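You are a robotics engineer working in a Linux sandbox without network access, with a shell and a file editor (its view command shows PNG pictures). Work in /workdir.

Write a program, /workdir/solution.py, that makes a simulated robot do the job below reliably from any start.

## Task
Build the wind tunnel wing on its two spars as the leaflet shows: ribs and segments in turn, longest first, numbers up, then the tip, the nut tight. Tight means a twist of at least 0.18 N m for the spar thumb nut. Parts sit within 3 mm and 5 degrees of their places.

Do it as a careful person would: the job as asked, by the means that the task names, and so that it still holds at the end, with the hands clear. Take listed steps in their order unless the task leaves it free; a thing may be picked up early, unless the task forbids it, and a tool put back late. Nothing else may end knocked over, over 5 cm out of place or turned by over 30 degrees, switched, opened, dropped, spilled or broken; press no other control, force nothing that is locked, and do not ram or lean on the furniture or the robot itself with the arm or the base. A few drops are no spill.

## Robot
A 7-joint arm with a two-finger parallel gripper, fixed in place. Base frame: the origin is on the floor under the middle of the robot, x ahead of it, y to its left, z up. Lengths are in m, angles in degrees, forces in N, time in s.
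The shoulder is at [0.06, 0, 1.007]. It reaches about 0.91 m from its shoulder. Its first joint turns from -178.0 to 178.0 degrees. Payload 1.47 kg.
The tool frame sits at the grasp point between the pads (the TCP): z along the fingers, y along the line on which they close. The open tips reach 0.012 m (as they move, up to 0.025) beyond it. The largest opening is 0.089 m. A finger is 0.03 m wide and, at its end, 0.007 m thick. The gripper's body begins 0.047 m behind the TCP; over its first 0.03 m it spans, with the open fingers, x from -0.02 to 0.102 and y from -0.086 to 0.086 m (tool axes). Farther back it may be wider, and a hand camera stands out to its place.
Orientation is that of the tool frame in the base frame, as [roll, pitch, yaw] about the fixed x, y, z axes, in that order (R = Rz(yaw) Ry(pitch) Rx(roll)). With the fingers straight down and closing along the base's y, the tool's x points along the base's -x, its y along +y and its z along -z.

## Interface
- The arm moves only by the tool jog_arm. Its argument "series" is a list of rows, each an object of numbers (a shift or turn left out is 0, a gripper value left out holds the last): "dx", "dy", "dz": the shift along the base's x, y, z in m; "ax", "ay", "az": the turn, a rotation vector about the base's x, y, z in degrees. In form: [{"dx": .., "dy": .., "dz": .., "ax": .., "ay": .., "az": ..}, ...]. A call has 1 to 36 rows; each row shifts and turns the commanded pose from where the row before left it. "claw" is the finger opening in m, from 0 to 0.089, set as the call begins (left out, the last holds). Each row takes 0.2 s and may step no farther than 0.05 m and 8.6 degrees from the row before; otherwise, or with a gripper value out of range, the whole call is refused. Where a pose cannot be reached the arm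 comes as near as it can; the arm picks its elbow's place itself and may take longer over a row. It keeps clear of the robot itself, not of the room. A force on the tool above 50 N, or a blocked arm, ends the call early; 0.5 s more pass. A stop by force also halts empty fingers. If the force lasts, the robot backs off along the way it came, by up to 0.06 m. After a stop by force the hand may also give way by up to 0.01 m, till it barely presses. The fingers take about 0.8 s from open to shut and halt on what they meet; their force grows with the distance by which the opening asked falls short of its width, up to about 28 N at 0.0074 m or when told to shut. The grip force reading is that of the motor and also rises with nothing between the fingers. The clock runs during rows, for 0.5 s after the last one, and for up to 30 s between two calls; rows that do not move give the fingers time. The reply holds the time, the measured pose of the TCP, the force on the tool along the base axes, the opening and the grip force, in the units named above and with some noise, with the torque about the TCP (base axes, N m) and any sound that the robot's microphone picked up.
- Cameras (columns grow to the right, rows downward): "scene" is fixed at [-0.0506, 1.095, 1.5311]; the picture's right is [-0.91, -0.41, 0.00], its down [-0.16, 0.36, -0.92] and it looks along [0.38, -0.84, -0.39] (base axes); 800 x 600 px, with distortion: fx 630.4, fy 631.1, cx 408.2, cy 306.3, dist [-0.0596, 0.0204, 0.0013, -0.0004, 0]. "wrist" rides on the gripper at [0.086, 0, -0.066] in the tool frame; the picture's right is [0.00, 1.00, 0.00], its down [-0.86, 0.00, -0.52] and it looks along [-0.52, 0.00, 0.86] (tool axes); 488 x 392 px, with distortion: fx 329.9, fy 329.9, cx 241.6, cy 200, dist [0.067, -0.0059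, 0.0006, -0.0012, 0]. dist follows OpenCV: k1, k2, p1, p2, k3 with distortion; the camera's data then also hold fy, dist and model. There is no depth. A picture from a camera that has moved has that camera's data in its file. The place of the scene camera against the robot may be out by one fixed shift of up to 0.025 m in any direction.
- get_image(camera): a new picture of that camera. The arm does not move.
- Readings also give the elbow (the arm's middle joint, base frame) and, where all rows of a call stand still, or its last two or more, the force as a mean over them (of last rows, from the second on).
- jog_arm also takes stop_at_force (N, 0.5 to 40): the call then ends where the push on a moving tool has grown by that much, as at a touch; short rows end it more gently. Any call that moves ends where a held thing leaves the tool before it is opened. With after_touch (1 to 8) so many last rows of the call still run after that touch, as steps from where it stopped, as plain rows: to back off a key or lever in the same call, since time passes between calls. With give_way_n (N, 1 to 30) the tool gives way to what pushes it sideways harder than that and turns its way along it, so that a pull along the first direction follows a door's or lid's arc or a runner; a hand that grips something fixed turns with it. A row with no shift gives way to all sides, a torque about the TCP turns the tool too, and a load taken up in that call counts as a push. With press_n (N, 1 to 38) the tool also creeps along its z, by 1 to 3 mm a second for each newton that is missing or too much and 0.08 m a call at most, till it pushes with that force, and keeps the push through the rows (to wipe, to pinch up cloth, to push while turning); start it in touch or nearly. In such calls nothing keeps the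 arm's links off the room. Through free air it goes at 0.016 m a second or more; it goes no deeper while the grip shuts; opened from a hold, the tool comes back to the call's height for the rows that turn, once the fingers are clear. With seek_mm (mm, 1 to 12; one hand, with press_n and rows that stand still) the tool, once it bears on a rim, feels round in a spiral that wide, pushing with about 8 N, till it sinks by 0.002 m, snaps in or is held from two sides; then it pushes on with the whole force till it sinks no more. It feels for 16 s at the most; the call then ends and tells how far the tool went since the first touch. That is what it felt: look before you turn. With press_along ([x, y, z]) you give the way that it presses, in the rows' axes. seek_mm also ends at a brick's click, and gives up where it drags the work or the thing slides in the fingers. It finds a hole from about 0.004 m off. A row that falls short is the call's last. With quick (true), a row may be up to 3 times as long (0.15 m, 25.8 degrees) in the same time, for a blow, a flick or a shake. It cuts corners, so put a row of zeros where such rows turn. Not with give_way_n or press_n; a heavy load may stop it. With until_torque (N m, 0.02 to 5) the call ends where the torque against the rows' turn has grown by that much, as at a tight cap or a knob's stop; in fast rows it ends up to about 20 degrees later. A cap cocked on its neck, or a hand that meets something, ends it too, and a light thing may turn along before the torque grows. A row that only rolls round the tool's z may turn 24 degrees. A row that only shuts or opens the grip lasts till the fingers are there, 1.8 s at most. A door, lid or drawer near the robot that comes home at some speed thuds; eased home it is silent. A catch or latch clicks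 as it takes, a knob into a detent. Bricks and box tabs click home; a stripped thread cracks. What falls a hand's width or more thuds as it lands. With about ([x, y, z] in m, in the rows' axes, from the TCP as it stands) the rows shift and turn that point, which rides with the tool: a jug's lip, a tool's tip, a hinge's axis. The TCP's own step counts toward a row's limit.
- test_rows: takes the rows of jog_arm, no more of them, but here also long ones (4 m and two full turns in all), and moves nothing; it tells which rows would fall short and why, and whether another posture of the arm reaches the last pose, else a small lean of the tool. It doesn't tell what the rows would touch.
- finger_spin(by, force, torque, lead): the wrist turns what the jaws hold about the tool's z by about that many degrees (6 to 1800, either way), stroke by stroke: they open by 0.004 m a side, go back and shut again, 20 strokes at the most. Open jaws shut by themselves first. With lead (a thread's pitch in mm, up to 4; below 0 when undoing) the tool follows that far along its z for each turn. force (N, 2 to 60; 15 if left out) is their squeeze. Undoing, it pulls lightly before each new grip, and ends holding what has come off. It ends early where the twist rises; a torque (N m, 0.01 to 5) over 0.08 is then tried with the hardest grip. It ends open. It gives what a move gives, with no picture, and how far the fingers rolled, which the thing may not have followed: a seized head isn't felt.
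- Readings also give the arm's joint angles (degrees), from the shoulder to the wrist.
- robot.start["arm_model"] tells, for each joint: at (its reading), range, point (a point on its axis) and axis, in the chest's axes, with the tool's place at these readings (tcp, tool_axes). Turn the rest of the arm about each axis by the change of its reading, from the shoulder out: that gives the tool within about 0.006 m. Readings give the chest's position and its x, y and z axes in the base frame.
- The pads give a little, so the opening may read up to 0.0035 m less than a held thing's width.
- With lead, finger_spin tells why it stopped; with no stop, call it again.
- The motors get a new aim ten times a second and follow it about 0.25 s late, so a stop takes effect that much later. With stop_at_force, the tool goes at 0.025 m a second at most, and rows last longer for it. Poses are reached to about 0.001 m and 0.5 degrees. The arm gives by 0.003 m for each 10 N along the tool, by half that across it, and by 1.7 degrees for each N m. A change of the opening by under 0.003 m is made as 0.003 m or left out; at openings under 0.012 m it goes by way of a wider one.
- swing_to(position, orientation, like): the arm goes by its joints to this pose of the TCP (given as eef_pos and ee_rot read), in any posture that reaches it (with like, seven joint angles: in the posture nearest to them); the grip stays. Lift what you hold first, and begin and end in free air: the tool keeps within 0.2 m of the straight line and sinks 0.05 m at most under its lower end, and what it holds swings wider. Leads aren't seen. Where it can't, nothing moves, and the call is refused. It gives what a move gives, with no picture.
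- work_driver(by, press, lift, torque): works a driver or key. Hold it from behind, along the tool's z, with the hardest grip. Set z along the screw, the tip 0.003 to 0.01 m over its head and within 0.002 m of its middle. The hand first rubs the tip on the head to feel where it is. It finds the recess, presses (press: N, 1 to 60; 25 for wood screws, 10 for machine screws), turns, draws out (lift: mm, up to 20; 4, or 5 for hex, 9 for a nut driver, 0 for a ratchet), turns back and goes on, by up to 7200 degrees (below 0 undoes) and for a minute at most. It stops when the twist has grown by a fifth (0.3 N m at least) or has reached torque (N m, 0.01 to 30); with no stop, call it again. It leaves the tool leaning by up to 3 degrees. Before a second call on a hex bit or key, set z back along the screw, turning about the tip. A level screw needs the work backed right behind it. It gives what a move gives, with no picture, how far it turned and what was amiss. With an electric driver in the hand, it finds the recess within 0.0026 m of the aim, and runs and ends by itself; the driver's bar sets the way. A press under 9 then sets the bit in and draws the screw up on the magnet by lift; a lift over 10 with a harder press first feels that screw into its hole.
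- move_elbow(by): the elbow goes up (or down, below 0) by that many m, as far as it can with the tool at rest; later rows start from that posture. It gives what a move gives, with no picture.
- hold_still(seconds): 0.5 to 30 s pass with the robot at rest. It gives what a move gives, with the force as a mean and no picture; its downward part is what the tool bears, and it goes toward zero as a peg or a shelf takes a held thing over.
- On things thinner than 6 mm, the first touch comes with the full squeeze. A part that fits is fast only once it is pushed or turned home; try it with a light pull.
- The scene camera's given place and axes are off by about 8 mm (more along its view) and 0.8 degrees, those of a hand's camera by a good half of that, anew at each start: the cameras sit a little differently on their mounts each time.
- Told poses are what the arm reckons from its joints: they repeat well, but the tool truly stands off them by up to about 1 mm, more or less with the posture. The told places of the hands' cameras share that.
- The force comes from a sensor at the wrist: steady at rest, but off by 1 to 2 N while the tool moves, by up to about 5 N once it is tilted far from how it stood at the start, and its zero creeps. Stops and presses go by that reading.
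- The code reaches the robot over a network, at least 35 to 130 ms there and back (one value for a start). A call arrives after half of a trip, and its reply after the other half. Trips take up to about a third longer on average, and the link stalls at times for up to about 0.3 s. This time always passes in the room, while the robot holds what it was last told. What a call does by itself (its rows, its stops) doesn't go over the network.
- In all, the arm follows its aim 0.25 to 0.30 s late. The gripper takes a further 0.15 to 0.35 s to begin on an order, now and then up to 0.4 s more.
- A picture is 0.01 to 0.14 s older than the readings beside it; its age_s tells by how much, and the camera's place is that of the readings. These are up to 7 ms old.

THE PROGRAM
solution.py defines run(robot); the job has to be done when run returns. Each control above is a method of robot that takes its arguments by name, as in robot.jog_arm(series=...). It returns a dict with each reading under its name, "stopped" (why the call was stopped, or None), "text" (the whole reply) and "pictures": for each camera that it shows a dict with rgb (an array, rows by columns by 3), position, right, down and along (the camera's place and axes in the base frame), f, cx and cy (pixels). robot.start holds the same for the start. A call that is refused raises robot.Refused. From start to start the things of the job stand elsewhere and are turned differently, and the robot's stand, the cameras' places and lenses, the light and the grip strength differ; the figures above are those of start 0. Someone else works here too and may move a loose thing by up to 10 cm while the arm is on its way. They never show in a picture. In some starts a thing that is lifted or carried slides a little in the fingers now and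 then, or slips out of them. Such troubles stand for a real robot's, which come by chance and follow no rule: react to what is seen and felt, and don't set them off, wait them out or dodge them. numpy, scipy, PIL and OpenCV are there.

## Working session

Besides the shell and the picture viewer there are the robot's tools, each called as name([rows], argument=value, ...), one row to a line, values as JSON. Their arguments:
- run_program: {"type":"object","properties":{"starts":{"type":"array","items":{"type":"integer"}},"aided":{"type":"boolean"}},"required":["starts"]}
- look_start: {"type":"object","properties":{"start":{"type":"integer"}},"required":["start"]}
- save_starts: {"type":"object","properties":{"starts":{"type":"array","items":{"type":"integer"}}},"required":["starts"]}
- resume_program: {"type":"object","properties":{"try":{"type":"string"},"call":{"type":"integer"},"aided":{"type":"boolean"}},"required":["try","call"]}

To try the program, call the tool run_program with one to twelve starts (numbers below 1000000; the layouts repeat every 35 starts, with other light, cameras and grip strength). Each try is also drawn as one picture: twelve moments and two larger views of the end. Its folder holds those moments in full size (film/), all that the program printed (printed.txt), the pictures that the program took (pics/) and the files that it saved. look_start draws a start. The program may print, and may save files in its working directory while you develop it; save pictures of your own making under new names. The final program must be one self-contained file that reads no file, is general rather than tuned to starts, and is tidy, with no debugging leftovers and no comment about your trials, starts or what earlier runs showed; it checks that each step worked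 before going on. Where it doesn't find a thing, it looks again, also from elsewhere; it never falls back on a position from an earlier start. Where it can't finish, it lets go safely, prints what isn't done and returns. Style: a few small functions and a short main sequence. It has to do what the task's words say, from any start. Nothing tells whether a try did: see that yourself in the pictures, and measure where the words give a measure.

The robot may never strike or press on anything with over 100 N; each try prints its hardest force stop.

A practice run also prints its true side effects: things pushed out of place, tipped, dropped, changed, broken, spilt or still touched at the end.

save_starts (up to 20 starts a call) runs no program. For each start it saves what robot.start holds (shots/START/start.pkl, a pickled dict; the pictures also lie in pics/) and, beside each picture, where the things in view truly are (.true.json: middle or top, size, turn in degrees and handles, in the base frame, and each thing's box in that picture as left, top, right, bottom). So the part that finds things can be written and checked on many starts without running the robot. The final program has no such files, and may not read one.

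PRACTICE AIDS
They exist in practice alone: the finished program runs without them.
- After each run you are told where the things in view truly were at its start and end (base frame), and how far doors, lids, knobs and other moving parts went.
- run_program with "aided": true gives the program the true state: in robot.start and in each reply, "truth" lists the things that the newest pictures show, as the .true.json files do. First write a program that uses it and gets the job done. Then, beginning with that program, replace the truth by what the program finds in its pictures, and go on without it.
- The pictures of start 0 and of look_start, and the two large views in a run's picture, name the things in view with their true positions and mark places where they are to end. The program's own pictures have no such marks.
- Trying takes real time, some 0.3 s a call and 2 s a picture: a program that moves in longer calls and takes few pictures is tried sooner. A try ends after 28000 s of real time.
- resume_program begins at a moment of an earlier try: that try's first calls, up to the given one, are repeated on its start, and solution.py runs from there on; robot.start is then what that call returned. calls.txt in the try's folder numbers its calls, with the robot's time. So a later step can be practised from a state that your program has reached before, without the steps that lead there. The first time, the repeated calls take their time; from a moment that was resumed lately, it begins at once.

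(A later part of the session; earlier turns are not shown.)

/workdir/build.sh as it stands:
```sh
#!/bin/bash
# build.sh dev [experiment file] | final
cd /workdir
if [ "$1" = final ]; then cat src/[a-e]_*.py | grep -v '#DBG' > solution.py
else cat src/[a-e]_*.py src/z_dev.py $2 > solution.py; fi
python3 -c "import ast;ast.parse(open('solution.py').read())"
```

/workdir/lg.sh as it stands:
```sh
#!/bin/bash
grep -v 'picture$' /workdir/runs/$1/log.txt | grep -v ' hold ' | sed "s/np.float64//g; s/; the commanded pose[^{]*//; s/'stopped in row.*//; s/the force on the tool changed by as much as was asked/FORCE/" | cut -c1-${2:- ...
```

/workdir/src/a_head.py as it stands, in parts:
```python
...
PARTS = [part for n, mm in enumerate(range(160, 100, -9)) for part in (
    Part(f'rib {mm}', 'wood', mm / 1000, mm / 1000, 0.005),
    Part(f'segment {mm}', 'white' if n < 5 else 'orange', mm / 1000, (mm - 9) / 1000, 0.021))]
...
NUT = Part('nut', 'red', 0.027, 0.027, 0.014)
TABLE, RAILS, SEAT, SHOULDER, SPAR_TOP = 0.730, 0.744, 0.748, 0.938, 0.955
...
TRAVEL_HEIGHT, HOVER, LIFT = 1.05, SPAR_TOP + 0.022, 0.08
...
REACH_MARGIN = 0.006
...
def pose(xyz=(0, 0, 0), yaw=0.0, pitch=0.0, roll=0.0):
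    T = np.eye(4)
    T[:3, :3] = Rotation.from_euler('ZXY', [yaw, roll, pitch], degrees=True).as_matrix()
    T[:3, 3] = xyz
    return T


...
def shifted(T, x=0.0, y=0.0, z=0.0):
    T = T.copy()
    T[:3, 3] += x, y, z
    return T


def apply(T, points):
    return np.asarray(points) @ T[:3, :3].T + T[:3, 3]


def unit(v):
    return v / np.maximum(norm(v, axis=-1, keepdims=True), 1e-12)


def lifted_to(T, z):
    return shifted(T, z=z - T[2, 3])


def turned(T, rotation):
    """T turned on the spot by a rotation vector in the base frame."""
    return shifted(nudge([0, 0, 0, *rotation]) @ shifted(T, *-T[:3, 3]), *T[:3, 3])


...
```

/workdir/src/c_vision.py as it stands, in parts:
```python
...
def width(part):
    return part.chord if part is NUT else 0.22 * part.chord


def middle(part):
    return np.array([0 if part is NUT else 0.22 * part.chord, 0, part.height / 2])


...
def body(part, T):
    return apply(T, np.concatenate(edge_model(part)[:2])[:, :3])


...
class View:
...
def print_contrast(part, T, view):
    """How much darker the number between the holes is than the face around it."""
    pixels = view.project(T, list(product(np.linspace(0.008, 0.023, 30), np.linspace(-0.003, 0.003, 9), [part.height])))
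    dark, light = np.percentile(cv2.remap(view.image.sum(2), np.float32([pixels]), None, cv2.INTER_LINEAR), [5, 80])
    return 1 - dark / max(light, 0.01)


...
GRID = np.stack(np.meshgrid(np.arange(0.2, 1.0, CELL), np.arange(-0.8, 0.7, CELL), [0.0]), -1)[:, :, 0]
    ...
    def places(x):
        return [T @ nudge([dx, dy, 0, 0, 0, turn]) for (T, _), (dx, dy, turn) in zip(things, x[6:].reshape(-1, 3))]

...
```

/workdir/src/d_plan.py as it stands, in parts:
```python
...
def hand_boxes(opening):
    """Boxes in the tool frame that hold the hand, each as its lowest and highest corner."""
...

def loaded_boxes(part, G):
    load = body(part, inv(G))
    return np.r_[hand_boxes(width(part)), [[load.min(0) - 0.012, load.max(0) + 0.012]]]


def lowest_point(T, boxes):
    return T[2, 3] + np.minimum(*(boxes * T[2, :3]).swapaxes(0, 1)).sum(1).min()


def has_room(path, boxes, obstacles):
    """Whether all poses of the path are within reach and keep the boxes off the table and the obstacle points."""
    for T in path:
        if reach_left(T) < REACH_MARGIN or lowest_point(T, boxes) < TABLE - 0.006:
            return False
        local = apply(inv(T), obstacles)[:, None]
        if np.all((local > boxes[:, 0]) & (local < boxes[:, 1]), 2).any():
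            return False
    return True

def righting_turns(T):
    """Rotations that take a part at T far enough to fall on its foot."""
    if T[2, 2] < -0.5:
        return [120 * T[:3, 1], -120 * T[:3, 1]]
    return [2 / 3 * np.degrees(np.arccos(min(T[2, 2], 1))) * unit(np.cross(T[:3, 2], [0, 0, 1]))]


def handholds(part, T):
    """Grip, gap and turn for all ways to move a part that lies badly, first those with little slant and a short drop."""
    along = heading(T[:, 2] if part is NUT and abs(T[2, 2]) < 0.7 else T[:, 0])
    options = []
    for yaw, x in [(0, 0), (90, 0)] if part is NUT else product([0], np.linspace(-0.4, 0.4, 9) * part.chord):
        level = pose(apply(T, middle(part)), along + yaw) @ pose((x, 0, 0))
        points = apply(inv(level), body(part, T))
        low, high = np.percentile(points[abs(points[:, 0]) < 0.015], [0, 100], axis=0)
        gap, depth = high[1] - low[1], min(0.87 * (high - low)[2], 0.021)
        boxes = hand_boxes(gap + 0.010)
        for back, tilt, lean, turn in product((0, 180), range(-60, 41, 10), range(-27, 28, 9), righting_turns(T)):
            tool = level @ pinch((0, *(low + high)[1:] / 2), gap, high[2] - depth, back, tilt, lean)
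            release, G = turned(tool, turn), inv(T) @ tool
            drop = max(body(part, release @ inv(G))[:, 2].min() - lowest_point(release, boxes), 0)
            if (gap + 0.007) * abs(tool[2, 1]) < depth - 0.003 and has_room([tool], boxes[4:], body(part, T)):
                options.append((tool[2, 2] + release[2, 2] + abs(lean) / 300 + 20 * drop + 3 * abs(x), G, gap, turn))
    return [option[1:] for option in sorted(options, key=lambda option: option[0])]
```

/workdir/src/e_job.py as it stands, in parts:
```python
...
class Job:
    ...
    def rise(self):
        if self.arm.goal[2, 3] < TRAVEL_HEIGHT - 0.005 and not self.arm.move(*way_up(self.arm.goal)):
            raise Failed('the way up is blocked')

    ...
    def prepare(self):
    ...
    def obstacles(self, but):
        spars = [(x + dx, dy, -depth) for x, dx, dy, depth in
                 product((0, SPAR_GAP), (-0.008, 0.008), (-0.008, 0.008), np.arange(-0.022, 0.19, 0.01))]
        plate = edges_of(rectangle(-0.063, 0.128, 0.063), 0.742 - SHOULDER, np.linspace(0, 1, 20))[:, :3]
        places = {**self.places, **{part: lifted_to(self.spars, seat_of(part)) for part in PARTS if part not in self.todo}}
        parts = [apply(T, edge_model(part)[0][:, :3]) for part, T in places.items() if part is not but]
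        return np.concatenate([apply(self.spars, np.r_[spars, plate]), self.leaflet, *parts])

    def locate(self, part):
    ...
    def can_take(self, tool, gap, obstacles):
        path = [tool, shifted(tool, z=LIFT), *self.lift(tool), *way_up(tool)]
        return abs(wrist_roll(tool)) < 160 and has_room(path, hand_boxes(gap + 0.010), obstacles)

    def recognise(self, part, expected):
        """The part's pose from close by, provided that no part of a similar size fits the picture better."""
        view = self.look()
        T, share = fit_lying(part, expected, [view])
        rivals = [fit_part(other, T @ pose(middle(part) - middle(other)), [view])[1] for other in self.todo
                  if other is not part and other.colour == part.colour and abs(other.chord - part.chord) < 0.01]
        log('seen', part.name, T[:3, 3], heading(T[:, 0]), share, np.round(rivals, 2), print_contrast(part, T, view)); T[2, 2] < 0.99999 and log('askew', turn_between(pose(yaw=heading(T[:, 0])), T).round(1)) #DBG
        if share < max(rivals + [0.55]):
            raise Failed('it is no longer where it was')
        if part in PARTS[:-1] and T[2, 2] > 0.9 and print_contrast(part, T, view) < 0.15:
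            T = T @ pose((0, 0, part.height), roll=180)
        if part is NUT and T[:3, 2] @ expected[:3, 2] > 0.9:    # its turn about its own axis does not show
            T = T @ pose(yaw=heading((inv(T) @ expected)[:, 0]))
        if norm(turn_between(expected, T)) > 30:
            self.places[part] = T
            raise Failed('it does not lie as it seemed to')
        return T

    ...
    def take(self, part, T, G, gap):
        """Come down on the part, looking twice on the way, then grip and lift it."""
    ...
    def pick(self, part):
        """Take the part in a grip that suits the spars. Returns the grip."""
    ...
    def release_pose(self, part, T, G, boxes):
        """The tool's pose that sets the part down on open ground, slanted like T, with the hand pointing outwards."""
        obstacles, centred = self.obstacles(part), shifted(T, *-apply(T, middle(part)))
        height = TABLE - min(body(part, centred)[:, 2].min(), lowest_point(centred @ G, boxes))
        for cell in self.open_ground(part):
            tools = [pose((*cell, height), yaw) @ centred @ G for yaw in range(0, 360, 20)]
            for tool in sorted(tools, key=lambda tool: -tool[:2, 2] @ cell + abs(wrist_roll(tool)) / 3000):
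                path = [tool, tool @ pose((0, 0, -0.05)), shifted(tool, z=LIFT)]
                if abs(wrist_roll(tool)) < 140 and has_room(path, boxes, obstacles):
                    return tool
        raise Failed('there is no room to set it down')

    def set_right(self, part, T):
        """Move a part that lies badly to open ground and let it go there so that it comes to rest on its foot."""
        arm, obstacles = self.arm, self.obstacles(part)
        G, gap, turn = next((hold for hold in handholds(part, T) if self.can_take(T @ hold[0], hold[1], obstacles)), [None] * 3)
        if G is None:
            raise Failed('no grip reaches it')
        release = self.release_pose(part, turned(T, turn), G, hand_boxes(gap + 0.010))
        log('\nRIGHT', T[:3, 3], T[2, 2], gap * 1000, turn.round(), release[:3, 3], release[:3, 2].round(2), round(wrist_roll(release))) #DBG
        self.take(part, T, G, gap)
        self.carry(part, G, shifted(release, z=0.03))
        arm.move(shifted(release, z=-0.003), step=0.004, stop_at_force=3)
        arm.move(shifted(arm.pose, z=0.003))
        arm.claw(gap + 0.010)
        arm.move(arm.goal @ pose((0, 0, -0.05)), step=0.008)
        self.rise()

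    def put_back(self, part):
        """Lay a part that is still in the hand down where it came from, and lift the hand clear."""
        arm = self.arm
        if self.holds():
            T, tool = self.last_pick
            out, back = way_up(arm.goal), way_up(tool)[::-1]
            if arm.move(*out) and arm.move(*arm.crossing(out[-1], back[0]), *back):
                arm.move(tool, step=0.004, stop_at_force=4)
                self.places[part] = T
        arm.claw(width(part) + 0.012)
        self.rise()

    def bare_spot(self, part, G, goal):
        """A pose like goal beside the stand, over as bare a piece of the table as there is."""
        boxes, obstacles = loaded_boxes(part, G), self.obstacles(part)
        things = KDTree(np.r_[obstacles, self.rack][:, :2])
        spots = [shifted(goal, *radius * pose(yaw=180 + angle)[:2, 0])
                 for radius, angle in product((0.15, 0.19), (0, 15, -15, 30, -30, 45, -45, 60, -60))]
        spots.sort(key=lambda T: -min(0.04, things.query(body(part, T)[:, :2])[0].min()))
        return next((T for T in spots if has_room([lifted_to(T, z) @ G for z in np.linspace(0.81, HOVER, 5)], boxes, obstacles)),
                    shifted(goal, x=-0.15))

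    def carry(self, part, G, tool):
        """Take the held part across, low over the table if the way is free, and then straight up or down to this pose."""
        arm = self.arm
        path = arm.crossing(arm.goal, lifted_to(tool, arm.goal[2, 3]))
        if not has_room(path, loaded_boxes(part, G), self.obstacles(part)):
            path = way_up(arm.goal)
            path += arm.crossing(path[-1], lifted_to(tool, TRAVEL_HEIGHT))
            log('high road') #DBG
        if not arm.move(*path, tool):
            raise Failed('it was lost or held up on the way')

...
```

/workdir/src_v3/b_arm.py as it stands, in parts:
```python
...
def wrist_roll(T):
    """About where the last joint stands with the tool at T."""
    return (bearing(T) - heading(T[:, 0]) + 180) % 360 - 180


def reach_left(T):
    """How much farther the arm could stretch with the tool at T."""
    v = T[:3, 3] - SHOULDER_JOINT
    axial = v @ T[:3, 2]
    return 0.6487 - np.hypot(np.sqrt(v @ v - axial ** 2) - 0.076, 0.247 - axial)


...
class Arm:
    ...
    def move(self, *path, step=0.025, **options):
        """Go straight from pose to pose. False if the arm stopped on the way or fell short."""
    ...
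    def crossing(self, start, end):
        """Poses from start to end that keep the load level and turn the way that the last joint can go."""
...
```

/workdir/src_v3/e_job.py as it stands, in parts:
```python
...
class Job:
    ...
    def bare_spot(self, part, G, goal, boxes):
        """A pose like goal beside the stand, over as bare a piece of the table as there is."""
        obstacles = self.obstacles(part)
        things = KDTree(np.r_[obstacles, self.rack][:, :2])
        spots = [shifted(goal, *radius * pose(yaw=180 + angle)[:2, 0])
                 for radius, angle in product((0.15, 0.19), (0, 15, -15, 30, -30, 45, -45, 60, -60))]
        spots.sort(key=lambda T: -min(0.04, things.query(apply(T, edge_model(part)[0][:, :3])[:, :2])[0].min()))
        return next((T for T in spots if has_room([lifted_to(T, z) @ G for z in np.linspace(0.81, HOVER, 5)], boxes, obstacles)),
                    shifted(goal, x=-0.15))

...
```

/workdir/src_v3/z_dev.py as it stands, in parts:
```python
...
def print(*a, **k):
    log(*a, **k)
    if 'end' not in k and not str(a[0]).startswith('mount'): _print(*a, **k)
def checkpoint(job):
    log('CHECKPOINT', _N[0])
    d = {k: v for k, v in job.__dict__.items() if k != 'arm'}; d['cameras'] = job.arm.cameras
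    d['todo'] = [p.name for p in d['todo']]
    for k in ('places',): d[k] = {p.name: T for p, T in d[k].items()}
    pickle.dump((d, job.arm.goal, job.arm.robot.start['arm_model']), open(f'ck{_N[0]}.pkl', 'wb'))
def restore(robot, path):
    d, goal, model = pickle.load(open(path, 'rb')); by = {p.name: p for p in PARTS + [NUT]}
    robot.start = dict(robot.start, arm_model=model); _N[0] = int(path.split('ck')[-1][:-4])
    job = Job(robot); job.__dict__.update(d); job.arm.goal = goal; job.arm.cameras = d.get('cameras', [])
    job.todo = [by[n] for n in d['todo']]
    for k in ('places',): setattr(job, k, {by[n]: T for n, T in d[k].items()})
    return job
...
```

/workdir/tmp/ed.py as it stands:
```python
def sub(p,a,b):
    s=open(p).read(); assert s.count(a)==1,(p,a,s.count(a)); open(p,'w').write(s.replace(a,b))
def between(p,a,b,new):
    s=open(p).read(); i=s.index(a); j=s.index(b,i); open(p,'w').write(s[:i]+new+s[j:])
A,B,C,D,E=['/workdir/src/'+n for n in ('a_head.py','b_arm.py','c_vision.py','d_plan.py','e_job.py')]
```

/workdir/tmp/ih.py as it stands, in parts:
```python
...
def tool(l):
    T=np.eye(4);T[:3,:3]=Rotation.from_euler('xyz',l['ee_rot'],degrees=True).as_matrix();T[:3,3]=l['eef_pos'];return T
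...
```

```bash
cd /workdir/tmp && cat > e7.py <<'P'
from ed import *
between(D,'def loaded_boxes(','def righting_turns(','''def lowest_point(T, boxes):
    return T[2, 3] + (boxes * T[2, :3]).min(1).sum(1).min()


def is_clear(T, boxes, obstacles):
    """Whether boxes that ride on T stay off the table and the obstacle points."""
    local = apply(inv(T), obstacles)[:, None]
    return lowest_point(T, boxes) > TABLE - 0.006 and not np.all((local > boxes[:, 0]) & (local < boxes[:, 1]), 2).any()


def has_room(path, boxes, obstacles):
    return all(reach_left(T) > REACH_MARGIN and is_clear(T, boxes, obstacles) for T in path)


def can_carry(path, part, G, obstacles):
    load = np.percentile(body(part, np.eye(4)), [0, 100], axis=0) + [[-0.015], [0.015]]
    return has_room(path, hand_boxes(width(part)), obstacles) and all(is_clear(T @ inv(G), load[None], obstacles) for T in path)


''')
sub(D,"has_room([tool], boxes[4:], body(part, T))","is_clear(tool, boxes[4:], body(part, T))")
sub(E,"        boxes, obstacles = loaded_boxes(part, G), self.obstacles(part)\n","        obstacles = self.obstacles(part)\n")
sub(E,"if has_room([lifted_to(T, z) @ G for z in np.linspace(0.81, HOVER, 5)], boxes, obstacles)),","if can_carry([lifted_to(T, z) @ G for z in np.linspace(0.81, HOVER, 5)], part, G, obstacles)),")
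sub(E,"if not has_room(path, loaded_boxes(part, G), self.obstacles(part)):","if not can_carry(path, part, G, self.obstacles(part)):")
sub(E,"print_contrast(part, T, view) < 0.15","print_contrast(part, T, view) < 0.25")
P
python3 e7.py && cat > p3.py <<'P'
from evalfind import *
exec(''.join(l for l in open('/workdir/src/e_job.py') if '#DBG' not in l))
def job_of(run,n):
    d=ck(run,n); j=Job.__new__(Job); j.__dict__.update(d); j.todo=[BY[x] for x in d['todo']]; j.places={BY[k]:T for k,T in d['places'].items()}
    j.area=j.area&np.all((GRID[...,:2]>j.table[0]-0.06)&(GRID[...,:2]<j.table[1]+0.06),2); return j
def lie(p,c,yaw,roll,z=TABLE): return pose((*c,z+(width(p) if roll%180 else p.height)/2),yaw,roll=roll)@pose(-middle(p))
def show(j,p,T):
    t=time.time(); ob=j.obstacles(p); H=handholds(p,T)
    h=next((h for h in H if j.can_take(T@h[0],h[1],ob)),None)
    if h is None: return print(p.name,'NONE',len(H))
    G,gap,turn=h; R=j.release_pose(p,turned(T,turn),G,hand_boxes(gap+0.01)); tl=T@G
    sl=lambda X:(round(np.degrees(np.arcsin(-X[2,0]))),round(np.degrees(np.arcsin(X[2,1]))))
    print(p.name,'x',round(1000*G[0,3]),'gap',round(gap*1000),'pick',sl(tl),'release',sl(R),R[:3,3].round(3),'roll',round(wrist_roll(R)),'drop',round(1000*(body(p,R@inv(G))[:,2].min()-TABLE)),'up',(R@inv(G))[2,2].round(2),round(time.time()-t,1))
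if __name__=='__main__':
    j=job_of('029_start215',377); s=BY['segment 115']
    for c,yaw in [((0.661,-0.008),-91),((0.661,0.03),-91),((0.661,0.03),91),((0.74,0.03),-91),((0.66,0.06),-60),((0.65,0.03),0)]: show(j,s,lie(s,c,yaw,0,0.74))
    for c in (0.665,0.03),(0.665,0.07),(0.735,0.04): show(j,NUT,lie(NUT,c,0,0,0.74))
    for p,roll in (s,90),(s,-90),(s,180),(BY['segment 160'],90),(BY['segment 160'],180),(BY['rib 106'],180),(BY['tip'],180),(BY['tip'],90),(NUT,90):
        print(roll,end=' '); show(j,p,lie(p,(0.62,-0.25),20,roll))
P
python3 p3.py
```

```text
segment 115 x 76 gap 12 pick (-10, 0) release (-10, 0) [ 0.565 -0.27   0.76 ] roll 3 drop 0 up 1.0 0.3
segment 115 x 60 gap 17 pick (0, 27) release (0, 27) [ 0.585 -0.324  0.762] roll -101 drop 0 up 1.0 0.7
segment 115 x 64 gap 17 pick (-9, -27) release (-9, -27) [ 0.595 -0.257  0.765] roll 68 drop 1 up 1.0 0.7
segment 115 x 90 gap 12 pick (-50, 0) release (-50, 0) [ 0.552 -0.262  0.76 ] roll 3 drop 0 up 1.0 1.2
segment 115 x -14 gap 25 pick (-10, -9) release (-10, -9) [ 0.586 -0.264  0.763] roll 35 drop 0 up 1.0 0.3
segment 115 x -18 gap 25 pick (-20, 0) release (-20, 0) [ 0.568 -0.281  0.761] roll -9 drop 0 up 1.0 0.3
nut x -19 gap 27 pick (-50, 0) release (-50, 0) [0.71  0.249 0.759] roll 1 drop 0 up 1.0 0.1
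nut x -19 gap 27 pick (-50, 0) release (-50, 0) [0.71  0.249 0.759] roll 1 drop 0 up 1.0 0.1
nut NONE 132
90 segment 115 x 25 gap 21 pick (0, 27) release (0, -33) [ 0.596 -0.289  0.766] roll 92 drop 0 up 0.87 0.2
-90 segment 115 x 25 gap 21 pick (0, -27) release (0, 33) [ 0.596 -0.289  0.766] roll -88 drop 0 up 0.87 0.2
180 segment 115 x 4 gap 25 pick (-60, 0) release (60, 0) [ 0.583 -0.305  0.795] roll 130 drop 0 up 0.5 0.4
90 segment 160 x 35 gap 21 pick (0, 27) release (0, -33) [0.714 0.248 0.772] roll 81 drop 0 up 0.87 0.2
180 segment 160 x 16 gap 34 pick (-50, 0) release (70, 0) [0.703 0.265 0.811] roll -138 drop 0 up 0.5 0.4
180 rib 106 x 7 gap 23 pick (40, 0) release (-80, 0) [0.699 0.245 0.778] roll 1 drop 0 up 0.5 0.3
180 tip x 5 gap 21 pick (40, 0) release (-80, 0) [0.701 0.246 0.777] roll 1 drop 0 up 0.5 0.3
90 tip x 21 gap 12 pick (0, 27) release (0, -33) [0.717 0.25  0.762] roll 81 drop 2 up 0.87 0.2
90 nut x 0 gap 27 pick (-20, 0) release (40, 0) [0.716 0.263 0.76 ] roll -128 drop 0 up 0.87 0.1
```

```bash
cd /workdir && cat > tmp/x_stage.py <<'P'

def experiment(robot):
    global righting_turns
    job = Job(robot); job.prepare(); checkpoint(job); by = {p.name: p for p in PARTS + [NUT]}
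    real = righting_turns
    for name, turns in [('segment 160', lambda T: [92 * T[:3, 0], -92 * T[:3, 0]]), ('nut', lambda T: [90 * T[:3, 1], 90 * T[:3, 0], -90 * T[:3, 1], -90 * T[:3, 0]]),
                        ('segment 151', lambda T: [120 * T[:3, 1], -120 * T[:3, 1]]), ('rib 160', lambda T: [120 * T[:3, 1], -120 * T[:3, 1]])]:
        righting_turns = turns; part = by[name]
        try:
            job.set_right(part, job.locate(part))
        except Failed as e:
            print('stage', name, e); job.put_back(part)
        job.places.pop(part, None)
        try:
            T = job.locate(part); job.places[part] = T
            print('staged', name, T[:3, 3].round(3), T[:3, 2].round(2))
        except Failed as e: print('stage', name, e)
    checkpoint(job)
P
./build.sh dev tmp/x_stage.py
```

```text
(no output)
```

run_program(starts=[215])

```text
start 215: the program ran to its end; ended at 467 s after 247 calls; force stops 0; side effects: none; picture: runs/030_start215/film.png
truly, at the start (base frame, m): first wing rib middle [0.544, 0.329, 0.746], turned 1.0 degrees; first wing segment middle [0.53, -0.088, 0.74], turned -3.0 degrees; second wing rib middle [0.542, 0.447, 0.746], turned 1.0 degrees; second wing segment middle [0.595, -0.327, 0.741], turned 0.0 degrees; third wing rib middle [0.548, 0.152, 0.746], turned 1.0 degrees; third wing segment middle [0.685, -0.213, 0.74], turned 49.0 degrees; fourth wing rib middle [0.546, 0.27, 0.746], turned 1.0 degrees; fourth wing segment middle [0.489, -0.392, 0.74], turned 0.0 degrees; fifth wing rib middle [0.549, 0.093, 0.746], turned 1.0 degrees; fifth wing segment middle [0.488, -0.016, 0.74], turned 10.0 degrees; sixth wing rib middle [0.547, 0.211, 0.746], turned 1.0 degrees; sixth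 wing segment middle [0.517, -0.23, 0.74], turned 27.0 degrees; seventh wing rib middle [0.543, 0.388, 0.746], turned 1.0 degrees; seventh wing segment middle [0.525, -0.154, 0.74], turned -13.0 degrees; wing tip middle [0.541, 0.038, 0.736], turned 1.0 degrees; spar thumb nut middle [0.73, -0.093, 0.737], turned -165.0 degrees
truly, at the end (base frame, m): first wing rib middle [0.586, 0.336, 0.745], turned 61.0 degrees; first wing segment middle [0.532, -0.093, 0.74], turned 2.0 degrees; second wing rib middle [0.542, 0.447, 0.746], turned 1.0 degrees; second wing segment middle [0.594, -0.328, 0.741], turned -3.0 degrees; third wing rib middle [0.548, 0.152, 0.746], turned 1.0 degrees; third wing segment middle [0.685, -0.213, 0.74], turned 49.0 degrees; fourth wing rib middle [0.545, 0.269, 0.746], turned 1.0 degrees; fourth wing segment middle [0.489, -0.392, 0.74], turned 0.0 degrees; fifth wing rib middle [0.549, 0.093, 0.746], turned 1.0 degrees; fifth wing segment middle [0.488, -0.016, 0.74], turned 10.0 degrees; sixth wing rib middle [0.547, 0.211, 0.746], turned 1.0 degrees; sixth wing segment middle [0.517, -0.23, 0.74], turned 27.0 degrees; seventh wing rib middle [0.543, 0.388, 0.746], turned 1.0 degrees; seventh wing segment middle [0.525, -0.154, 0.74], turned -13.0 degrees; wing tip middle [0.541, 0.038, 0.736], turned 1.0 degrees; spar thumb nut middle [0.728, 0.259, 0.742], turned 31.0 degrees
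stage segment 160 the grip did not hold
staged segment 160 [ 0.497 -0.095  0.73 ] [-0. -0.  1.]
staged nut [0.725 0.265 0.743] [ 0.51 -0.86 -0.01]
stage segment 151 it was lost or held up on the way
staged segment 151 [ 0.561 -0.328  0.73 ] [-0.  0.  1.]
stage rib 160 it was lost or held up on the way
staged rib 160 [0.569 0.305 0.749] [0.25 0.05 0.97]
```

```bash
cd /workdir && ./lg.sh 030_start215 175 | grep -av 'swin\|^mount' | sed 's/^.*; RIGHT/RIGHT/; s/ q \[[^]]*\]//; s/ t [0-9.]* / /' | sed -n '/RIGHT/,$p' | grep -av '\[0\];' | cut -c1-170 | head -70
```

```text
RIGHT [ 0.4954 -0.0866  0.73  ] 1.0 25.78 [-92.   4.  -0.] [0.6921 0.2735 0.7809] [ 0.8   0.42 -0.42] -94
GRIP segment 160 [27. -1. -0.] -9
  52 jog_ 2 [0.7315, -0.021, 1.0493] F [-0.2, -0.2, -0.5] T [0.03, -0.03, -0.02] op 88.9 0.1  
  54 jog_ 13 [0.5616, -0.1012, 0.8435] F [0.5, -0.2, 0.0] T [0.01, 0.07, 0.02] op 35.6 0.1  
seen segment 160 [ 0.4951 -0.0861  0.73  ] -2.52 0.79 [0.42] 0.91
  57 jog_ 3 [0.5614, -0.1009, 0.7936] F [0.4, -0.1, -0.1] T [0.0, 0.05, 0.03] op 35.6 0.1  
seen segment 160 [ 0.4955 -0.0864  0.7308] -2.39 0.81 [0.45] 0.55
askew [-0.4  0.2  0. ]
  60 jog_ 8 [0.5621, -0.1008, 0.7646] F [0.4, -0.1, -0.1] T [0.0, 0.04, 0.01] op 35.6 0.1  
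  61 jog_ 3 [0.5645, -0.1041, 0.7734] F [-0.4, 0.2, 2.0] T [0.02, 0.09, 0.02] op 0.0 19.7 stopped in row 2: the held thing left the to
stage segment 160 the grip did not hold
  63 jog_ 3 [0.565, -0.1041, 0.7727] F [0.3, 0.0, 0.0] T [-0.01, 0.03, 0.02] op 47.3 0.1  
  65 jog_ 16 [0.5649, -0.1041, 1.0583] F [0.4, 0.0, 0.0] T [-0.01, 0.05, 0.02] op 47.3 0.0  
  66 jog_ 3 [0.5651, -0.1041, 1.0578] F [0.3, -0.2, -0.2] T [0.03, 0.03, 0.01] op 88.4 0.0  

RIGHT [ 0.7314 -0.0938  0.73  ] 1.0 26.65 [-0. 90. -0.] [0.7169 0.2753 0.7623] [ 0.32 -0.56 -0.77] -97
GRIP nut [  0. -50.   0.] -8
  99 jog_ 13 [0.7124, -0.0937, 0.8393] F [-1.6, -0.4, -0.4] T [0.01, -0.22, 0.02] op 36.4 0.1  
seen nut [ 0.7313 -0.0937  0.73  ] 0.0 0.91 [] 0.5
  102 jog_ 3 [0.7122, -0.0936, 0.789] F [-1.4, -0.1, -0.5] T [0.0, -0.2, 0.0] op 36.4 0.0  
seen nut [ 0.7309 -0.0934  0.73  ] 0.0 0.9 [] 0.41
  105 jog_ 8 [0.7123, -0.0932, 0.7593] F [-1.5, -0.1, -0.3] T [-0.01, -0.18, 0.01] op 36.4 0.0  
  106 jog_ 3 [0.7123, -0.0931, 0.7593] F [-1.5, 0.0, -0.1] T [0.01, -0.19, 0.01] op 25.2 24.0  
  108 jog_ 5 [0.7117, -0.0932, 0.8395] F [-1.5, -0.3, -0.7] T [0.01, -0.19, 0.01] op 25.2 24.2  
high road
  109 jog_ 36 [0.6955, 0.2668, 0.9568] F [-2.1, 0.3, 0.3] T [0.01, -0.21, 0.14] op 25.2 23.7  
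  110 jog_ 7 [0.7165, 0.2754, 0.792] F [-1.9, 0.3, 0.1] T [-0.02, -0.2, 0.13] op 25.2 23.6  
  111 jog_ 9 [0.7168, 0.2756, 0.7615] F [-1.6, 0.5, 0.8] T [-0.02, -0.19, 0.13] op 25.2 23.4 stopped in row 9: FORCE{
  112 jog_ 1 [0.7167, 0.2756, 0.7642] F [-1.9, 0.4, 0.1] T [-0.03, -0.21, 0.13] op 25.2 24.0  
  113 jog_ 3 [0.7167, 0.2756, 0.7643] F [-1.9, 0.5, 0.2] T [-0.05, -0.21, 0.12] op 36.4 0.0  
  115 jog_ 7 [0.7009, 0.3037, 0.8026] F [-1.9, 0.4, 0.4] T [-0.02, -0.21, 0.13] op 36.4 0.1  
  116 jog_ 12 [0.6617, 0.2849, 1.0495] F [-1.9, 0.4, -0.1] T [-0.05, -0.21, 0.13] op 36.4 0.1  
  117 jog_ 3 [0.6611, 0.2844, 1.0496] F [-1.9, 0.4, 0.7] T [0.01, -0.19, 0.13] op 88.9 0.0  

RIGHT [ 0.5628 -0.3283  0.73  ] 1.0 31.76 [ -0. 120.  -0.] [ 0.6514 -0.3474  0.8031] [ 0.86  0.08 -0.5 ] 134
GRIP segment 151 [ -0. -60.  -9.] -48
  150 jog_ 13 [0.5748, -0.3247, 0.8413] F [-1.7, -0.1, -0.5] T [-0.02, -0.21, 0.01] op 41.6 0.1  
seen segment 151 [ 0.563  -0.3278  0.73  ] 0.17 0.89 [0.71 0.62] 0.74
  153 jog_ 3 [0.5751, -0.3246, 0.7913] F [-2.0, 0.3, -0.3] T [-0.05, -0.19, -0.05] op 41.6 0.1  
seen segment 151 [ 0.5628 -0.3275  0.73  ] 0.17 0.84 [0.58 0.55] 0.86
  156 jog_ 8 [0.5747, -0.3242, 0.762] F [-2.1, 0.1, -0.3] T [-0.03, -0.2, -0.01] op 41.6 0.1  
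  157 jog_ 3 [0.575, -0.3242, 0.7615] F [-1.5, -0.2, 1.1] T [0.0, -0.23, 0.0] op 31.2 24.0  
  159 jog_ 5 [0.5745, -0.3234, 0.8411] F [-2.0, 0.1, -0.7] T [-0.03, -0.21, -0.02] op 31.2 24.2  
  160 jog_ 36 [0.5864, -0.3304, 0.8411] F [-2.7, 0.5, 0.0] T [-0.01, -0.05, 0.11] op 31.2 24.2  {'out of reach, approached as far a
stage segment 151 it was lost or held up on the way
  161 jog_ 12 [0.586, -0.3299, 1.0505] F [-2.7, 0.6, 0.0] T [0.0, -0.05, 0.1] op 31.2 24.0  
  162 jog_ 21 [0.5747, -0.3243, 0.842] F [-1.9, 0.0, -0.6] T [-0.01, -0.18, 0.01] op 31.2 24.4  
  163 jog_ 20 [0.5747, -0.3244, 0.7619] F [-2.0, 0.1, -0.5] T [-0.03, -0.18, 0.0] op 31.2 23.9  
  164 jog_ 3 [0.5744, -0.3246, 0.7617] F [-2.1, 0.1, -0.2] T [-0.02, -0.18, 0.01] op 45.2 0.1  
  166 jog_ 16 [0.5742, -0.324, 1.0505] F [-1.8, -0.2, -0.3] T [-0.02, -0.18, 0.02] op 45.2 0.0  
  167 jog_ 3 [0.5743, -0.3241, 1.0504] F [-1.9, 0.0, -0.3] T [-0.03, -0.18, 0.0] op 88.9 0.0  

RIGHT [0.5098 0.3274 0.744 ] 1.0 33.62 [ -2. 120.   0.] [0.6508 0.3139 0.8072] [ 0.82 -0.28 -0.5 ] -133
GRIP rib 160 [  1. -60.  -0.] 34
  201 jog_ 13 [0.5238, 0.3278, 0.8495] F [-1.8, -0.1, 0.0] T [-0.02, -0.14, -0.02] op 43.2 0.1  
seen rib 160 [0.5102 0.3276 0.744 ] 1.16 0.96 [0.61] 0.72
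  204 jog_ 3 [0.5243, 0.3279, 0.8006] F [-1.7, 0.0, 0.1] T [-0.02, -0.12, -0.02] op 43.2 0.0  
seen rib 160 [0.5101 0.3278 0.744 ] 1.16 0.93 [0.58] 0.7
  207 jog_ 8 [0.5244, 0.3273, 0.7701] F [-1.8, 0.1, 0.0] T [-0.03, -0.15, -0.04] op 43.2 0.1  
  208 jog_ 3 [0.5243, 0.3272, 0.7702] F [-1.9, 0.0, 0.2] T [-0.01, -0.17, -0.04] op 33.5 23.6  
  210 jog_ 5 [0.5247, 0.3273, 0.8493] F [-1.7, 0.0, -0.4] T [-0.02, -0.17, -0.03] op 33.5 23.7  
  211 jog_ 36 [0.5564, 0.326, 0.8492] F [-1.0, 0.0, 0.0] T [-0.03, -0.03, -0.1] op 33.5 24.0  {'out of reach, approached as far as 
stage rib 160 it was lost or held up on the way
  212 jog_ 12 [0.5551, 0.3274, 0.8785] F [-0.9, -0.1, 0.0] T [-0.04, -0.02, -0.1] op 33.5 23.9  {'out of reach, approached as far a
  213 jog_ 3 [0.555, 0.3275, 0.8785] F [-0.9, -0.3, 0.1] T [-0.03, -0.03, -0.07] op 47.6 0.1  
  215 jog_ 8 [0.555, 0.3271, 1.0499] F [-1.0, 0.0, 0.0] T [-0.02, -0.04, -0.1] op 47.3 0.0  
  216 jog_ 3 [0.555, 0.3272, 1.05] F [-1.2, 0.1, -0.1] T [-0.02, -0.06, -0.13] op 88.9 0.2  
CHECKPOINT 247
```

```bash
cd /workdir && grep -a '^  \(159\|160\|210\|211\|212\|110\) jog' runs/030_start215/log.txt | sed 's/.* q / q /' | cut -c1-420; python3 -c "
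from tools import *
print(load(0)['arm_model']['range'])"
```

```text
 q [35, 69, -2, 45, -40, 74, -71]  
 q [-15, 26, -26, 122, 124, 42, -150]  
 q [-31, 27, -2, 127, 175, 51, -175]  {'out of reach, approached as far as the arm can': 'row 9 (row 9: joint 5, 7 at its end (1 is at the shoulder); short by 0.002 m and 4.0 degrees)'}
 q [41, 18, 4, 128, -113, 41, 144]  
 q [85, 34, -49, 134, -176, 53, 175]  {'out of reach, approached as far as the arm can': 'row 12 (row 12: joint 5, 7 at its end (1 is at the shoulder); short by 0.003 m and 3.0 degrees)'}
 q [91, 32, -55, 134, -175, 48, 175]  {'out of reach, approached as far as the arm can': 'row 2 (row 2: joint 5, 7 at its end (1 is at the shoulder); short by 0.011 m and 1.0 degrees)'}
[[-175.0, 175.0], [-116.0, 118.0], [-175.0, 175.0], [-3.0, 181.0], [-175.0, 175.0], [-95.0, 178.0], [-175.0, 175.0]]
```

```bash
cd /workdir/tmp && cat > e8.py <<'P'
from ed import *
sub(D,"range(-27, 28, 9)","range(-18, 19, 9)")
sub(D,"(gap + 0.007) * abs(tool[2, 1]) < depth - 0.003","(gap + 0.017) * abs(tool[2, 1]) < depth - 0.003")
sub(E,"slanted like T, with the hand pointing outwards.","slanted like T, with the hand pointing sideways.")
sub(E,"key=lambda tool: -tool[:2, 2] @ cell + abs(wrist_roll(tool)) / 3000)","key=lambda tool: abs(tool[:2, 2] @ unit(cell) - 0.15) + abs(wrist_roll(tool)) / 600)")
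sub(E,"        self.take(part, T, G, gap)\n        self.carry(","        self.take(part, T, G, gap)\n        self.rise()\n        self.carry(")
sub(E,'''                arm.move(tool, step=0.004, stop_at_force=4)
                self.places[part] = T
''','''                self.places[part] = T
            arm.move(lifted_to(arm.goal, tool[2, 3]), step=0.004, stop_at_force=4)
''')
sub(E,'''            if arm.move(*out) and arm.move(*arm.crossing(out[-1], back[0]), *back):''','''            if arm.move(*out) and arm.move(*arm.crossing(out[-1], back[0]), *back, shifted(tool, z=0.028)):''')
P
python3 e8.py && python3 p3.py && cd .. && sed -i 's/\[92 \* T\[:3, 0\], -92 \* T\[:3, 0\]\]/[88 * T[:3, 0], -88 * T[:3, 0]]/' tmp/x_stage.py && ./build.sh dev tmp/x_stage.py
```

```text
segment 115 x 76 gap 12 pick (-10, 0) release (-10, 0) [ 0.565 -0.27   0.76 ] roll 3 drop 0 up 1.0 0.3
segment 115 x 84 gap 12 pick (28, -18) release (28, -18) [ 0.58  -0.348  0.765] roll 67 drop 0 up 1.0 0.8
segment 115 x -33 gap 24 pick (28, -18) release (28, -18) [ 0.581 -0.349  0.767] roll 65 drop 0 up 1.0 0.7
segment 115 x 90 gap 12 pick (-50, 0) release (-50, 0) [ 0.565 -0.345  0.76 ] roll -83 drop 0 up 1.0 0.8
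segment 115 x -14 gap 25 pick (-10, -9) release (-10, -9) [ 0.57  -0.286  0.763] roll -8 drop 0 up 1.0 0.3
segment 115 x -18 gap 25 pick (-20, 0) release (-20, 0) [ 0.575 -0.324  0.761] roll -72 drop 0 up 1.0 0.3
nut x -19 gap 27 pick (-50, 0) release (-50, 0) [0.713 0.268 0.759] roll 62 drop 0 up 1.0 0.1
nut x -19 gap 27 pick (-50, 0) release (-50, 0) [0.713 0.268 0.759] roll 62 drop 0 up 1.0 0.1
nut NONE 132
90 segment 115 x 25 gap 21 pick (0, -18) release (0, 42) [ 0.613 -0.282  0.765] roll -7 drop 3 up 0.87 0.1
-90 segment 115 x 25 gap 21 pick (0, -18) release (0, 42) [ 0.613 -0.282  0.765] roll -7 drop 3 up 0.87 0.1
180 segment 115 x 4 gap 25 pick (-60, 0) release (60, 0) [ 0.595 -0.319  0.795] roll 89 drop 0 up 0.5 0.3
90 segment 160 x 35 gap 21 pick (0, -18) release (0, 42) [0.717 0.269 0.767] roll -18 drop 0 up 0.87 0.2
180 segment 160 x 16 gap 34 pick (-50, 0) release (70, 0) [0.708 0.273 0.811] roll -117 drop 0 up 0.5 0.3
180 rib 106 x 7 gap 23 pick (40, 0) release (-80, 0) [0.704 0.276 0.778] roll 63 drop 0 up 0.5 0.2
180 tip x 5 gap 21 pick (40, 0) release (-80, 0) [0.699 0.256 0.777] roll 22 drop 0 up 0.5 0.2
90 tip x 21 gap 12 pick (0, -18) release (0, 42) [0.719 0.267 0.762] roll -18 drop 6 up 0.87 0.2
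90 nut x 0 gap 27 pick (-20, 0) release (40, 0) [0.719 0.267 0.76 ] roll -108 drop 0 up 0.87 0.0
```

run_program(starts=[215])

```text
start 215: the program ran to its end; ended at 467 s after 248 calls; force stops 0; side effects: none; picture: runs/031_start215/film.png
truly, at the start (base frame, m): first wing rib middle [0.544, 0.329, 0.746], turned 1.0 degrees; first wing segment middle [0.53, -0.088, 0.74], turned -3.0 degrees; second wing rib middle [0.542, 0.447, 0.746], turned 1.0 degrees; second wing segment middle [0.595, -0.327, 0.741], turned 0.0 degrees; third wing rib middle [0.548, 0.152, 0.746], turned 1.0 degrees; third wing segment middle [0.685, -0.213, 0.74], turned 49.0 degrees; fourth wing rib middle [0.546, 0.27, 0.746], turned 1.0 degrees; fourth wing segment middle [0.489, -0.392, 0.74], turned 0.0 degrees; fifth wing rib middle [0.549, 0.093, 0.746], turned 1.0 degrees; fifth wing segment middle [0.488, -0.016, 0.74], turned 10.0 degrees; sixth wing rib middle [0.547, 0.211, 0.746], turned 1.0 degrees; sixth wing segment middle [0.517, -0.23, 0.74], turned 27.0 degrees; seventh wing rib middle [0.543, 0.388, 0.746], turned 1.0 degrees; seventh wing segment middle [0.525, -0.154, 0.74], turned -13.0 degrees; wing tip middle [0.541, 0.038, 0.736], turned 1.0 degrees; spar thumb nut middle [0.73, -0.093, 0.737], turned -165.0 degrees
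truly, at the end (base frame, m): first wing rib middle [0.538, 0.327, 0.746], turned 1.0 degrees; first wing segment middle [0.76, 0.271, 0.74], turned -51.0 degrees; second wing rib middle [0.542, 0.447, 0.746], turned 1.0 degrees; second wing segment middle [0.59, -0.34, 0.741], turned 3.0 degrees; third wing rib middle [0.548, 0.152, 0.746], turned 1.0 degrees; third wing segment middle [0.685, -0.213, 0.74], turned 49.0 degrees; fourth wing rib middle [0.546, 0.27, 0.746], turned 1.0 degrees; fourth wing segment middle [0.489, -0.392, 0.74], turned 0.0 degrees; fifth wing rib middle [0.549, 0.093, 0.746], turned 1.0 degrees; fifth wing segment middle [0.488, -0.016, 0.74], turned 10.0 degrees; sixth wing rib middle [0.547, 0.211, 0.746], turned 1.0 degrees; sixth wing segment middle [0.517, -0.23, 0.74], turned 27.0 degrees; seventh wing rib middle [0.543, 0.388, 0.746], turned 1.0 degrees; seventh wing segment middle [0.525, -0.154, 0.74], turned -13.0 degrees; wing tip middle [0.541, 0.038, 0.736], turned 1.0 degrees; spar thumb nut middle [0.557, -0.082, 0.742], turned 150.0 degrees
staged segment 160 [0.739 0.298 0.73 ] [-0. -0.  1.]
staged nut [ 0.56  -0.077  0.743] [-0.5  -0.87 -0.01]
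stage segment 151 the grip did not hold
staged segment 151 [ 0.558 -0.343  0.73 ] [-0.  0.  1.]
stage rib 160 the grip did not hold
staged rib 160 [0.503 0.325 0.744] [ 0. -0.  1.]
```

```bash
cd /workdir && cat > rl.sh <<'P'
#!/bin/bash
# rl.sh run : the calls of each rescue
./lg.sh $1 400 | awk '/^RIGHT/{on=1} on{print} /op 88/{if(n++>0 && on && $0~/ jog_ 3 /){on=0;n=0}}' | grep -av 'swin' | sed 's/ t [0-9.]* / /; s/ T \[[^]]*\]//; s/jog_//; s/stopped in row//; s/, / /g' | cut -c1-${2:-150}
P
chmod +x rl.sh; ./rl.sh 031_start215 | awk '/^RIGHT/{k++} k!=2' | grep -av '^seen\|^askew'
```

```text
RIGHT [ 0.4954 -0.0868  0.73  ] 1.0 30.86 [88. -4.  0.] [0.7156 0.2315 0.7876] [ 0.83  0.43 -0.34] 82
GRIP segment 160 [-18.   1.   0.] -7
  52  2 [0.7323 -0.0201 1.0497] F [-0.1 0.1 -0.5] op 88.9 0.2 q [-4 45 0 40 7 91 86]  
  54  13 [0.5466 -0.0815 0.8428] F [-0.8 0.3 0.2] op 40.8 0.1 q [-5 14 2 122 -26 47 18]  
  57  3 [0.5471 -0.0813 0.7929] F [-0.8 0.3 0.3] op 40.8 0.0 q [-1 20 -2 123 -28 40 21]  
  60  8 [0.546 -0.0813 0.7629] F [-1.0 0.5 0.2] op 40.8 0.0 q [-1 24 -3 123 -29 36 23]  
  61  3 [0.5461 -0.0811 0.7639] F [-0.6 0.8 2.4] op 32.0 23.9 q [-1 24 -3 123 -29 36 23]  
  63  5 [0.5461 -0.0815 0.8432] F [-0.9 0.4 -0.1] op 30.7 24.2 q [-2 14 -2 122 -25 46 17]  
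  64  12 [0.5461 -0.081 1.0499] F [-0.8 0.5 -0.1] op 30.7 24.1 q [-1 2 0 103 -19 77 6]  
  65  28 [0.7155 0.2313 0.8175] F [-1.0 -0.1 -0.9] op 30.7 23.8 q [17 39 1 105 164 35 -81]  
  66  9 [0.7156 0.2311 0.7841] F [-0.9 -0.4 -0.7] op 30.7 23.6 q [17 43 1 104 165 38 -82]  
  67  1 [0.7158 0.2311 0.7867] F [-0.8 -0.2 -0.9] op 30.7 24.3 q [17 43 1 104 165 38 -82]  
  68  3 [0.7157 0.2311 0.7865] F [-0.9 -0.2 -0.5] op 41.1 0.1 q [17 43 1 104 165 38 -82]  
  70  7 [0.6737 0.2097 0.8038] F [-0.8 -0.2 -0.5] op 41.1 0.1 q [16 34 0 116 164 42 -82]  
  71  12 [0.6738 0.2097 1.0505] F [-0.6 -0.3 0.0] op 41.1 0.1 q [15 9 6 110 143 10 -57]  
  72  3 [0.6739 0.2097 1.0503] F [-0.7 -0.2 -0.4] op 88.9 0.0 q [15 9 6 110 143 10 -57]  
RIGHT [ 0.5626 -0.3283  0.73  ] 1.0 31.76 [ -0. 120.  -0.] [ 0.6602 -0.365   0.8031] [ 0.61  0.61 -0.5 ] 93
GRIP segment 151 [ -0. -60.  -9.] -48
  157  13 [0.5742 -0.3251 0.8417] F [-1.8 -0.1 -0.3] op 42.1 0.1 q [-15 26 -26 122 124 43 -150]  
  160  3 [0.5751 -0.3242 0.7916] F [-1.8 -0.1 -0.1] op 42.1 0.0 q [-16 34 -25 121 130 47 -155]  
  163  8 [0.5755 -0.3239 0.7621] F [-2.0 0.0 -0.3] op 42.1 0.1 q [-17 38 -24 119 133 50 -158]  
  164  3 [0.5748 -0.325 0.7625] F [-2.2 0.3 2.5] op 31.2 24.0 q [-17 38 -24 119 133 50 -158]  
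  166  5 [0.5744 -0.324 0.835] F [-1.8 0.0 -0.3] op 0.0 18.4 q [-14 27 -26 122 125 43 -151]  5: the held thing left the tool{
stage segment 151 the grip did not hold
  167  3 [0.5747 -0.3238 0.8351] F [-1.8 -0.1 -0.3] op 45.2 0.1 q [-14 27 -26 122 125 43 -151]  
  169  12 [0.5741 -0.3236 1.0503] F [-1.8 0.2 -0.1] op 45.2 0.1 q [-10 1 -27 120 86 28 -112]  
  170  3 [0.5741 -0.3238 1.0496] F [-1.9 0.0 -0.2] op 88.9 0.0 q [-10 1 -27 120 86 28 -113]  
RIGHT [0.5098 0.3273 0.744 ] 1.0 33.62 [ -3. 120.   0.] [0.664  0.2344 0.8072] [ 0.45 -0.74 -0.5 ] -100
GRIP rib 160 [  1. -60.   0.] 34
  204  13 [0.5244 0.328 0.8504] F [-1.7 -0.1 -0.1] op 43.2 0.1 q [42 18 3 128 -112 41 143]  
  207  3 [0.5241 0.3282 0.8002] F [-1.8 0.0 -0.2] op 43.2 0.1 q [42 26 3 126 -118 44 150]  
  210  8 [0.5248 0.328 0.7698] F [-1.7 -0.1 -0.3] op 43.2 0.0 q [42 31 4 124 -120 46 154]  
  211  3 [0.5247 0.3278 0.7697] F [-1.8 -0.1 -0.2] op 33.5 24.3 q [42 31 4 124 -120 46 154]  
  213  5 [0.5242 0.3275 0.8499] F [-1.8 0.0 -0.2] op 0.0 19.2 q [41 18 4 128 -112 42 143]  5: the held thing left the tool{
stage rib 160 the grip did not hold
  214  3 [0.5243 0.3278 0.8502] F [-1.7 -0.1 -0.2] op 46.8 0.0 q [41 18 4 128 -112 42 143]  
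  216  12 [0.5242 0.3276 1.0503] F [-1.8 0.0 -0.3] op 46.8 0.1 q [39 -4 5 126 -81 36 104]  
  217  3 [0.5242 0.3276 1.0499] F [-1.9 -0.2 -0.3] op 88.9 0.1 q [39 -4 5 126 -81 36 104]  
```

```bash
cd /workdir && ls runs/031_start215/ck* && cat > tmp/x_stage2.py <<'P'

def experiment(robot):
    global righting_turns
    job = restore(robot, '/workdir/runs/031_start215/ck248.pkl'); by = {p.name: p for p in PARTS + [NUT]}
    real = righting_turns
    def recover(part):
        for _ in range(3):
            try:
                job.pick(part); print('picked', part.name); job.put_back(part); return
            except Failed as e:
                print('recover', part.name, e); job.put_back(part)
    recover(NUT)
    for name in 'segment 151', 'rib 160':
        righting_turns = lambda T: [120 * T[:3, 1], -120 * T[:3, 1]]; part = by[name]
        for _ in range(3):
            try:
                job.set_right(part, job.locate(part)); break
            except Failed as e:
                print('stage', name, e); job.put_back(part)
        job.places.pop(part, None); righting_turns = real
        try:
            T = job.locate(part); job.places[part] = T
            print('staged', name, T[:3, 3].round(3), T[:3, 2].round(2))
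        except Failed as e: print('stage', name, e)
        checkpoint(job)
        recover(part)
P
./build.sh dev tmp/x_stage2.py
```

```text
runs/031_start215/ck248.pkl
runs/031_start215/ck51.pkl
```

resume_program(try="031_start215", call=248)

```text
start 215: the program ran to its end; ended at 931 s after 212 calls; force stops 0; side effects: none; picture: runs/032_start215/film.png
truly, at the start (base frame, m): first wing rib middle [0.544, 0.329, 0.746], turned 1.0 degrees; first wing segment middle [0.53, -0.088, 0.74], turned -3.0 degrees; second wing rib middle [0.542, 0.447, 0.746], turned 1.0 degrees; second wing segment middle [0.595, -0.327, 0.741], turned 0.0 degrees; third wing rib middle [0.548, 0.152, 0.746], turned 1.0 degrees; third wing segment middle [0.685, -0.213, 0.74], turned 49.0 degrees; fourth wing rib middle [0.546, 0.27, 0.746], turned 1.0 degrees; fourth wing segment middle [0.489, -0.392, 0.74], turned 0.0 degrees; fifth wing rib middle [0.549, 0.093, 0.746], turned 1.0 degrees; fifth wing segment middle [0.488, -0.016, 0.74], turned 10.0 degrees; sixth wing rib middle [0.547, 0.211, 0.746], turned 1.0 degrees; sixth wing segment middle [0.517, -0.23, 0.74], turned 27.0 degrees; seventh wing rib middle [0.543, 0.388, 0.746], turned 1.0 degrees; seventh wing segment middle [0.525, -0.154, 0.74], turned -13.0 degrees; wing tip middle [0.541, 0.038, 0.736], turned 1.0 degrees; spar thumb nut middle [0.73, -0.093, 0.737], turned -165.0 degrees
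truly, at the end (base frame, m): first wing rib middle [0.664, 0.233, 0.732], turned -59.0 degrees; first wing segment middle [0.76, 0.271, 0.74], turned -51.0 degrees; second wing rib middle [0.542, 0.447, 0.746], turned 1.0 degrees; second wing segment middle [0.661, -0.362, 0.741], turned 40.0 degrees; third wing rib middle [0.548, 0.152, 0.746], turned 1.0 degrees; third wing segment middle [0.685, -0.213, 0.74], turned 49.0 degrees; fourth wing rib middle [0.546, 0.27, 0.746], turned 1.0 degrees; fourth wing segment middle [0.489, -0.392, 0.74], turned 0.0 degrees; fifth wing rib middle [0.549, 0.093, 0.746], turned 1.0 degrees; fifth wing segment middle [0.488, -0.016, 0.74], turned 10.0 degrees; sixth wing rib middle [0.547, 0.211, 0.746], turned 1.0 degrees; sixth wing segment middle [0.517, -0.23, 0.74], turned 27.0 degrees; seventh wing rib middle [0.543, 0.388, 0.746], turned 1.0 degrees; seventh wing segment middle [0.525, -0.154, 0.74], turned -13.0 degrees; wing tip middle [0.541, 0.038, 0.736], turned 1.0 degrees; spar thumb nut middle [0.557, -0.082, 0.742], turned 150.0 degrees
recover nut it does not lie as it seemed to
recover nut it does not lie as it seemed to
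recover nut it does not lie as it seemed to
staged segment 151 [ 0.631 -0.376  0.749] [-0.   -0.02 -1.  ]
picked segment 151
staged rib 160 [0.647 0.263 0.73 ] [0.03 0.01 1.  ]
picked rib 160
```

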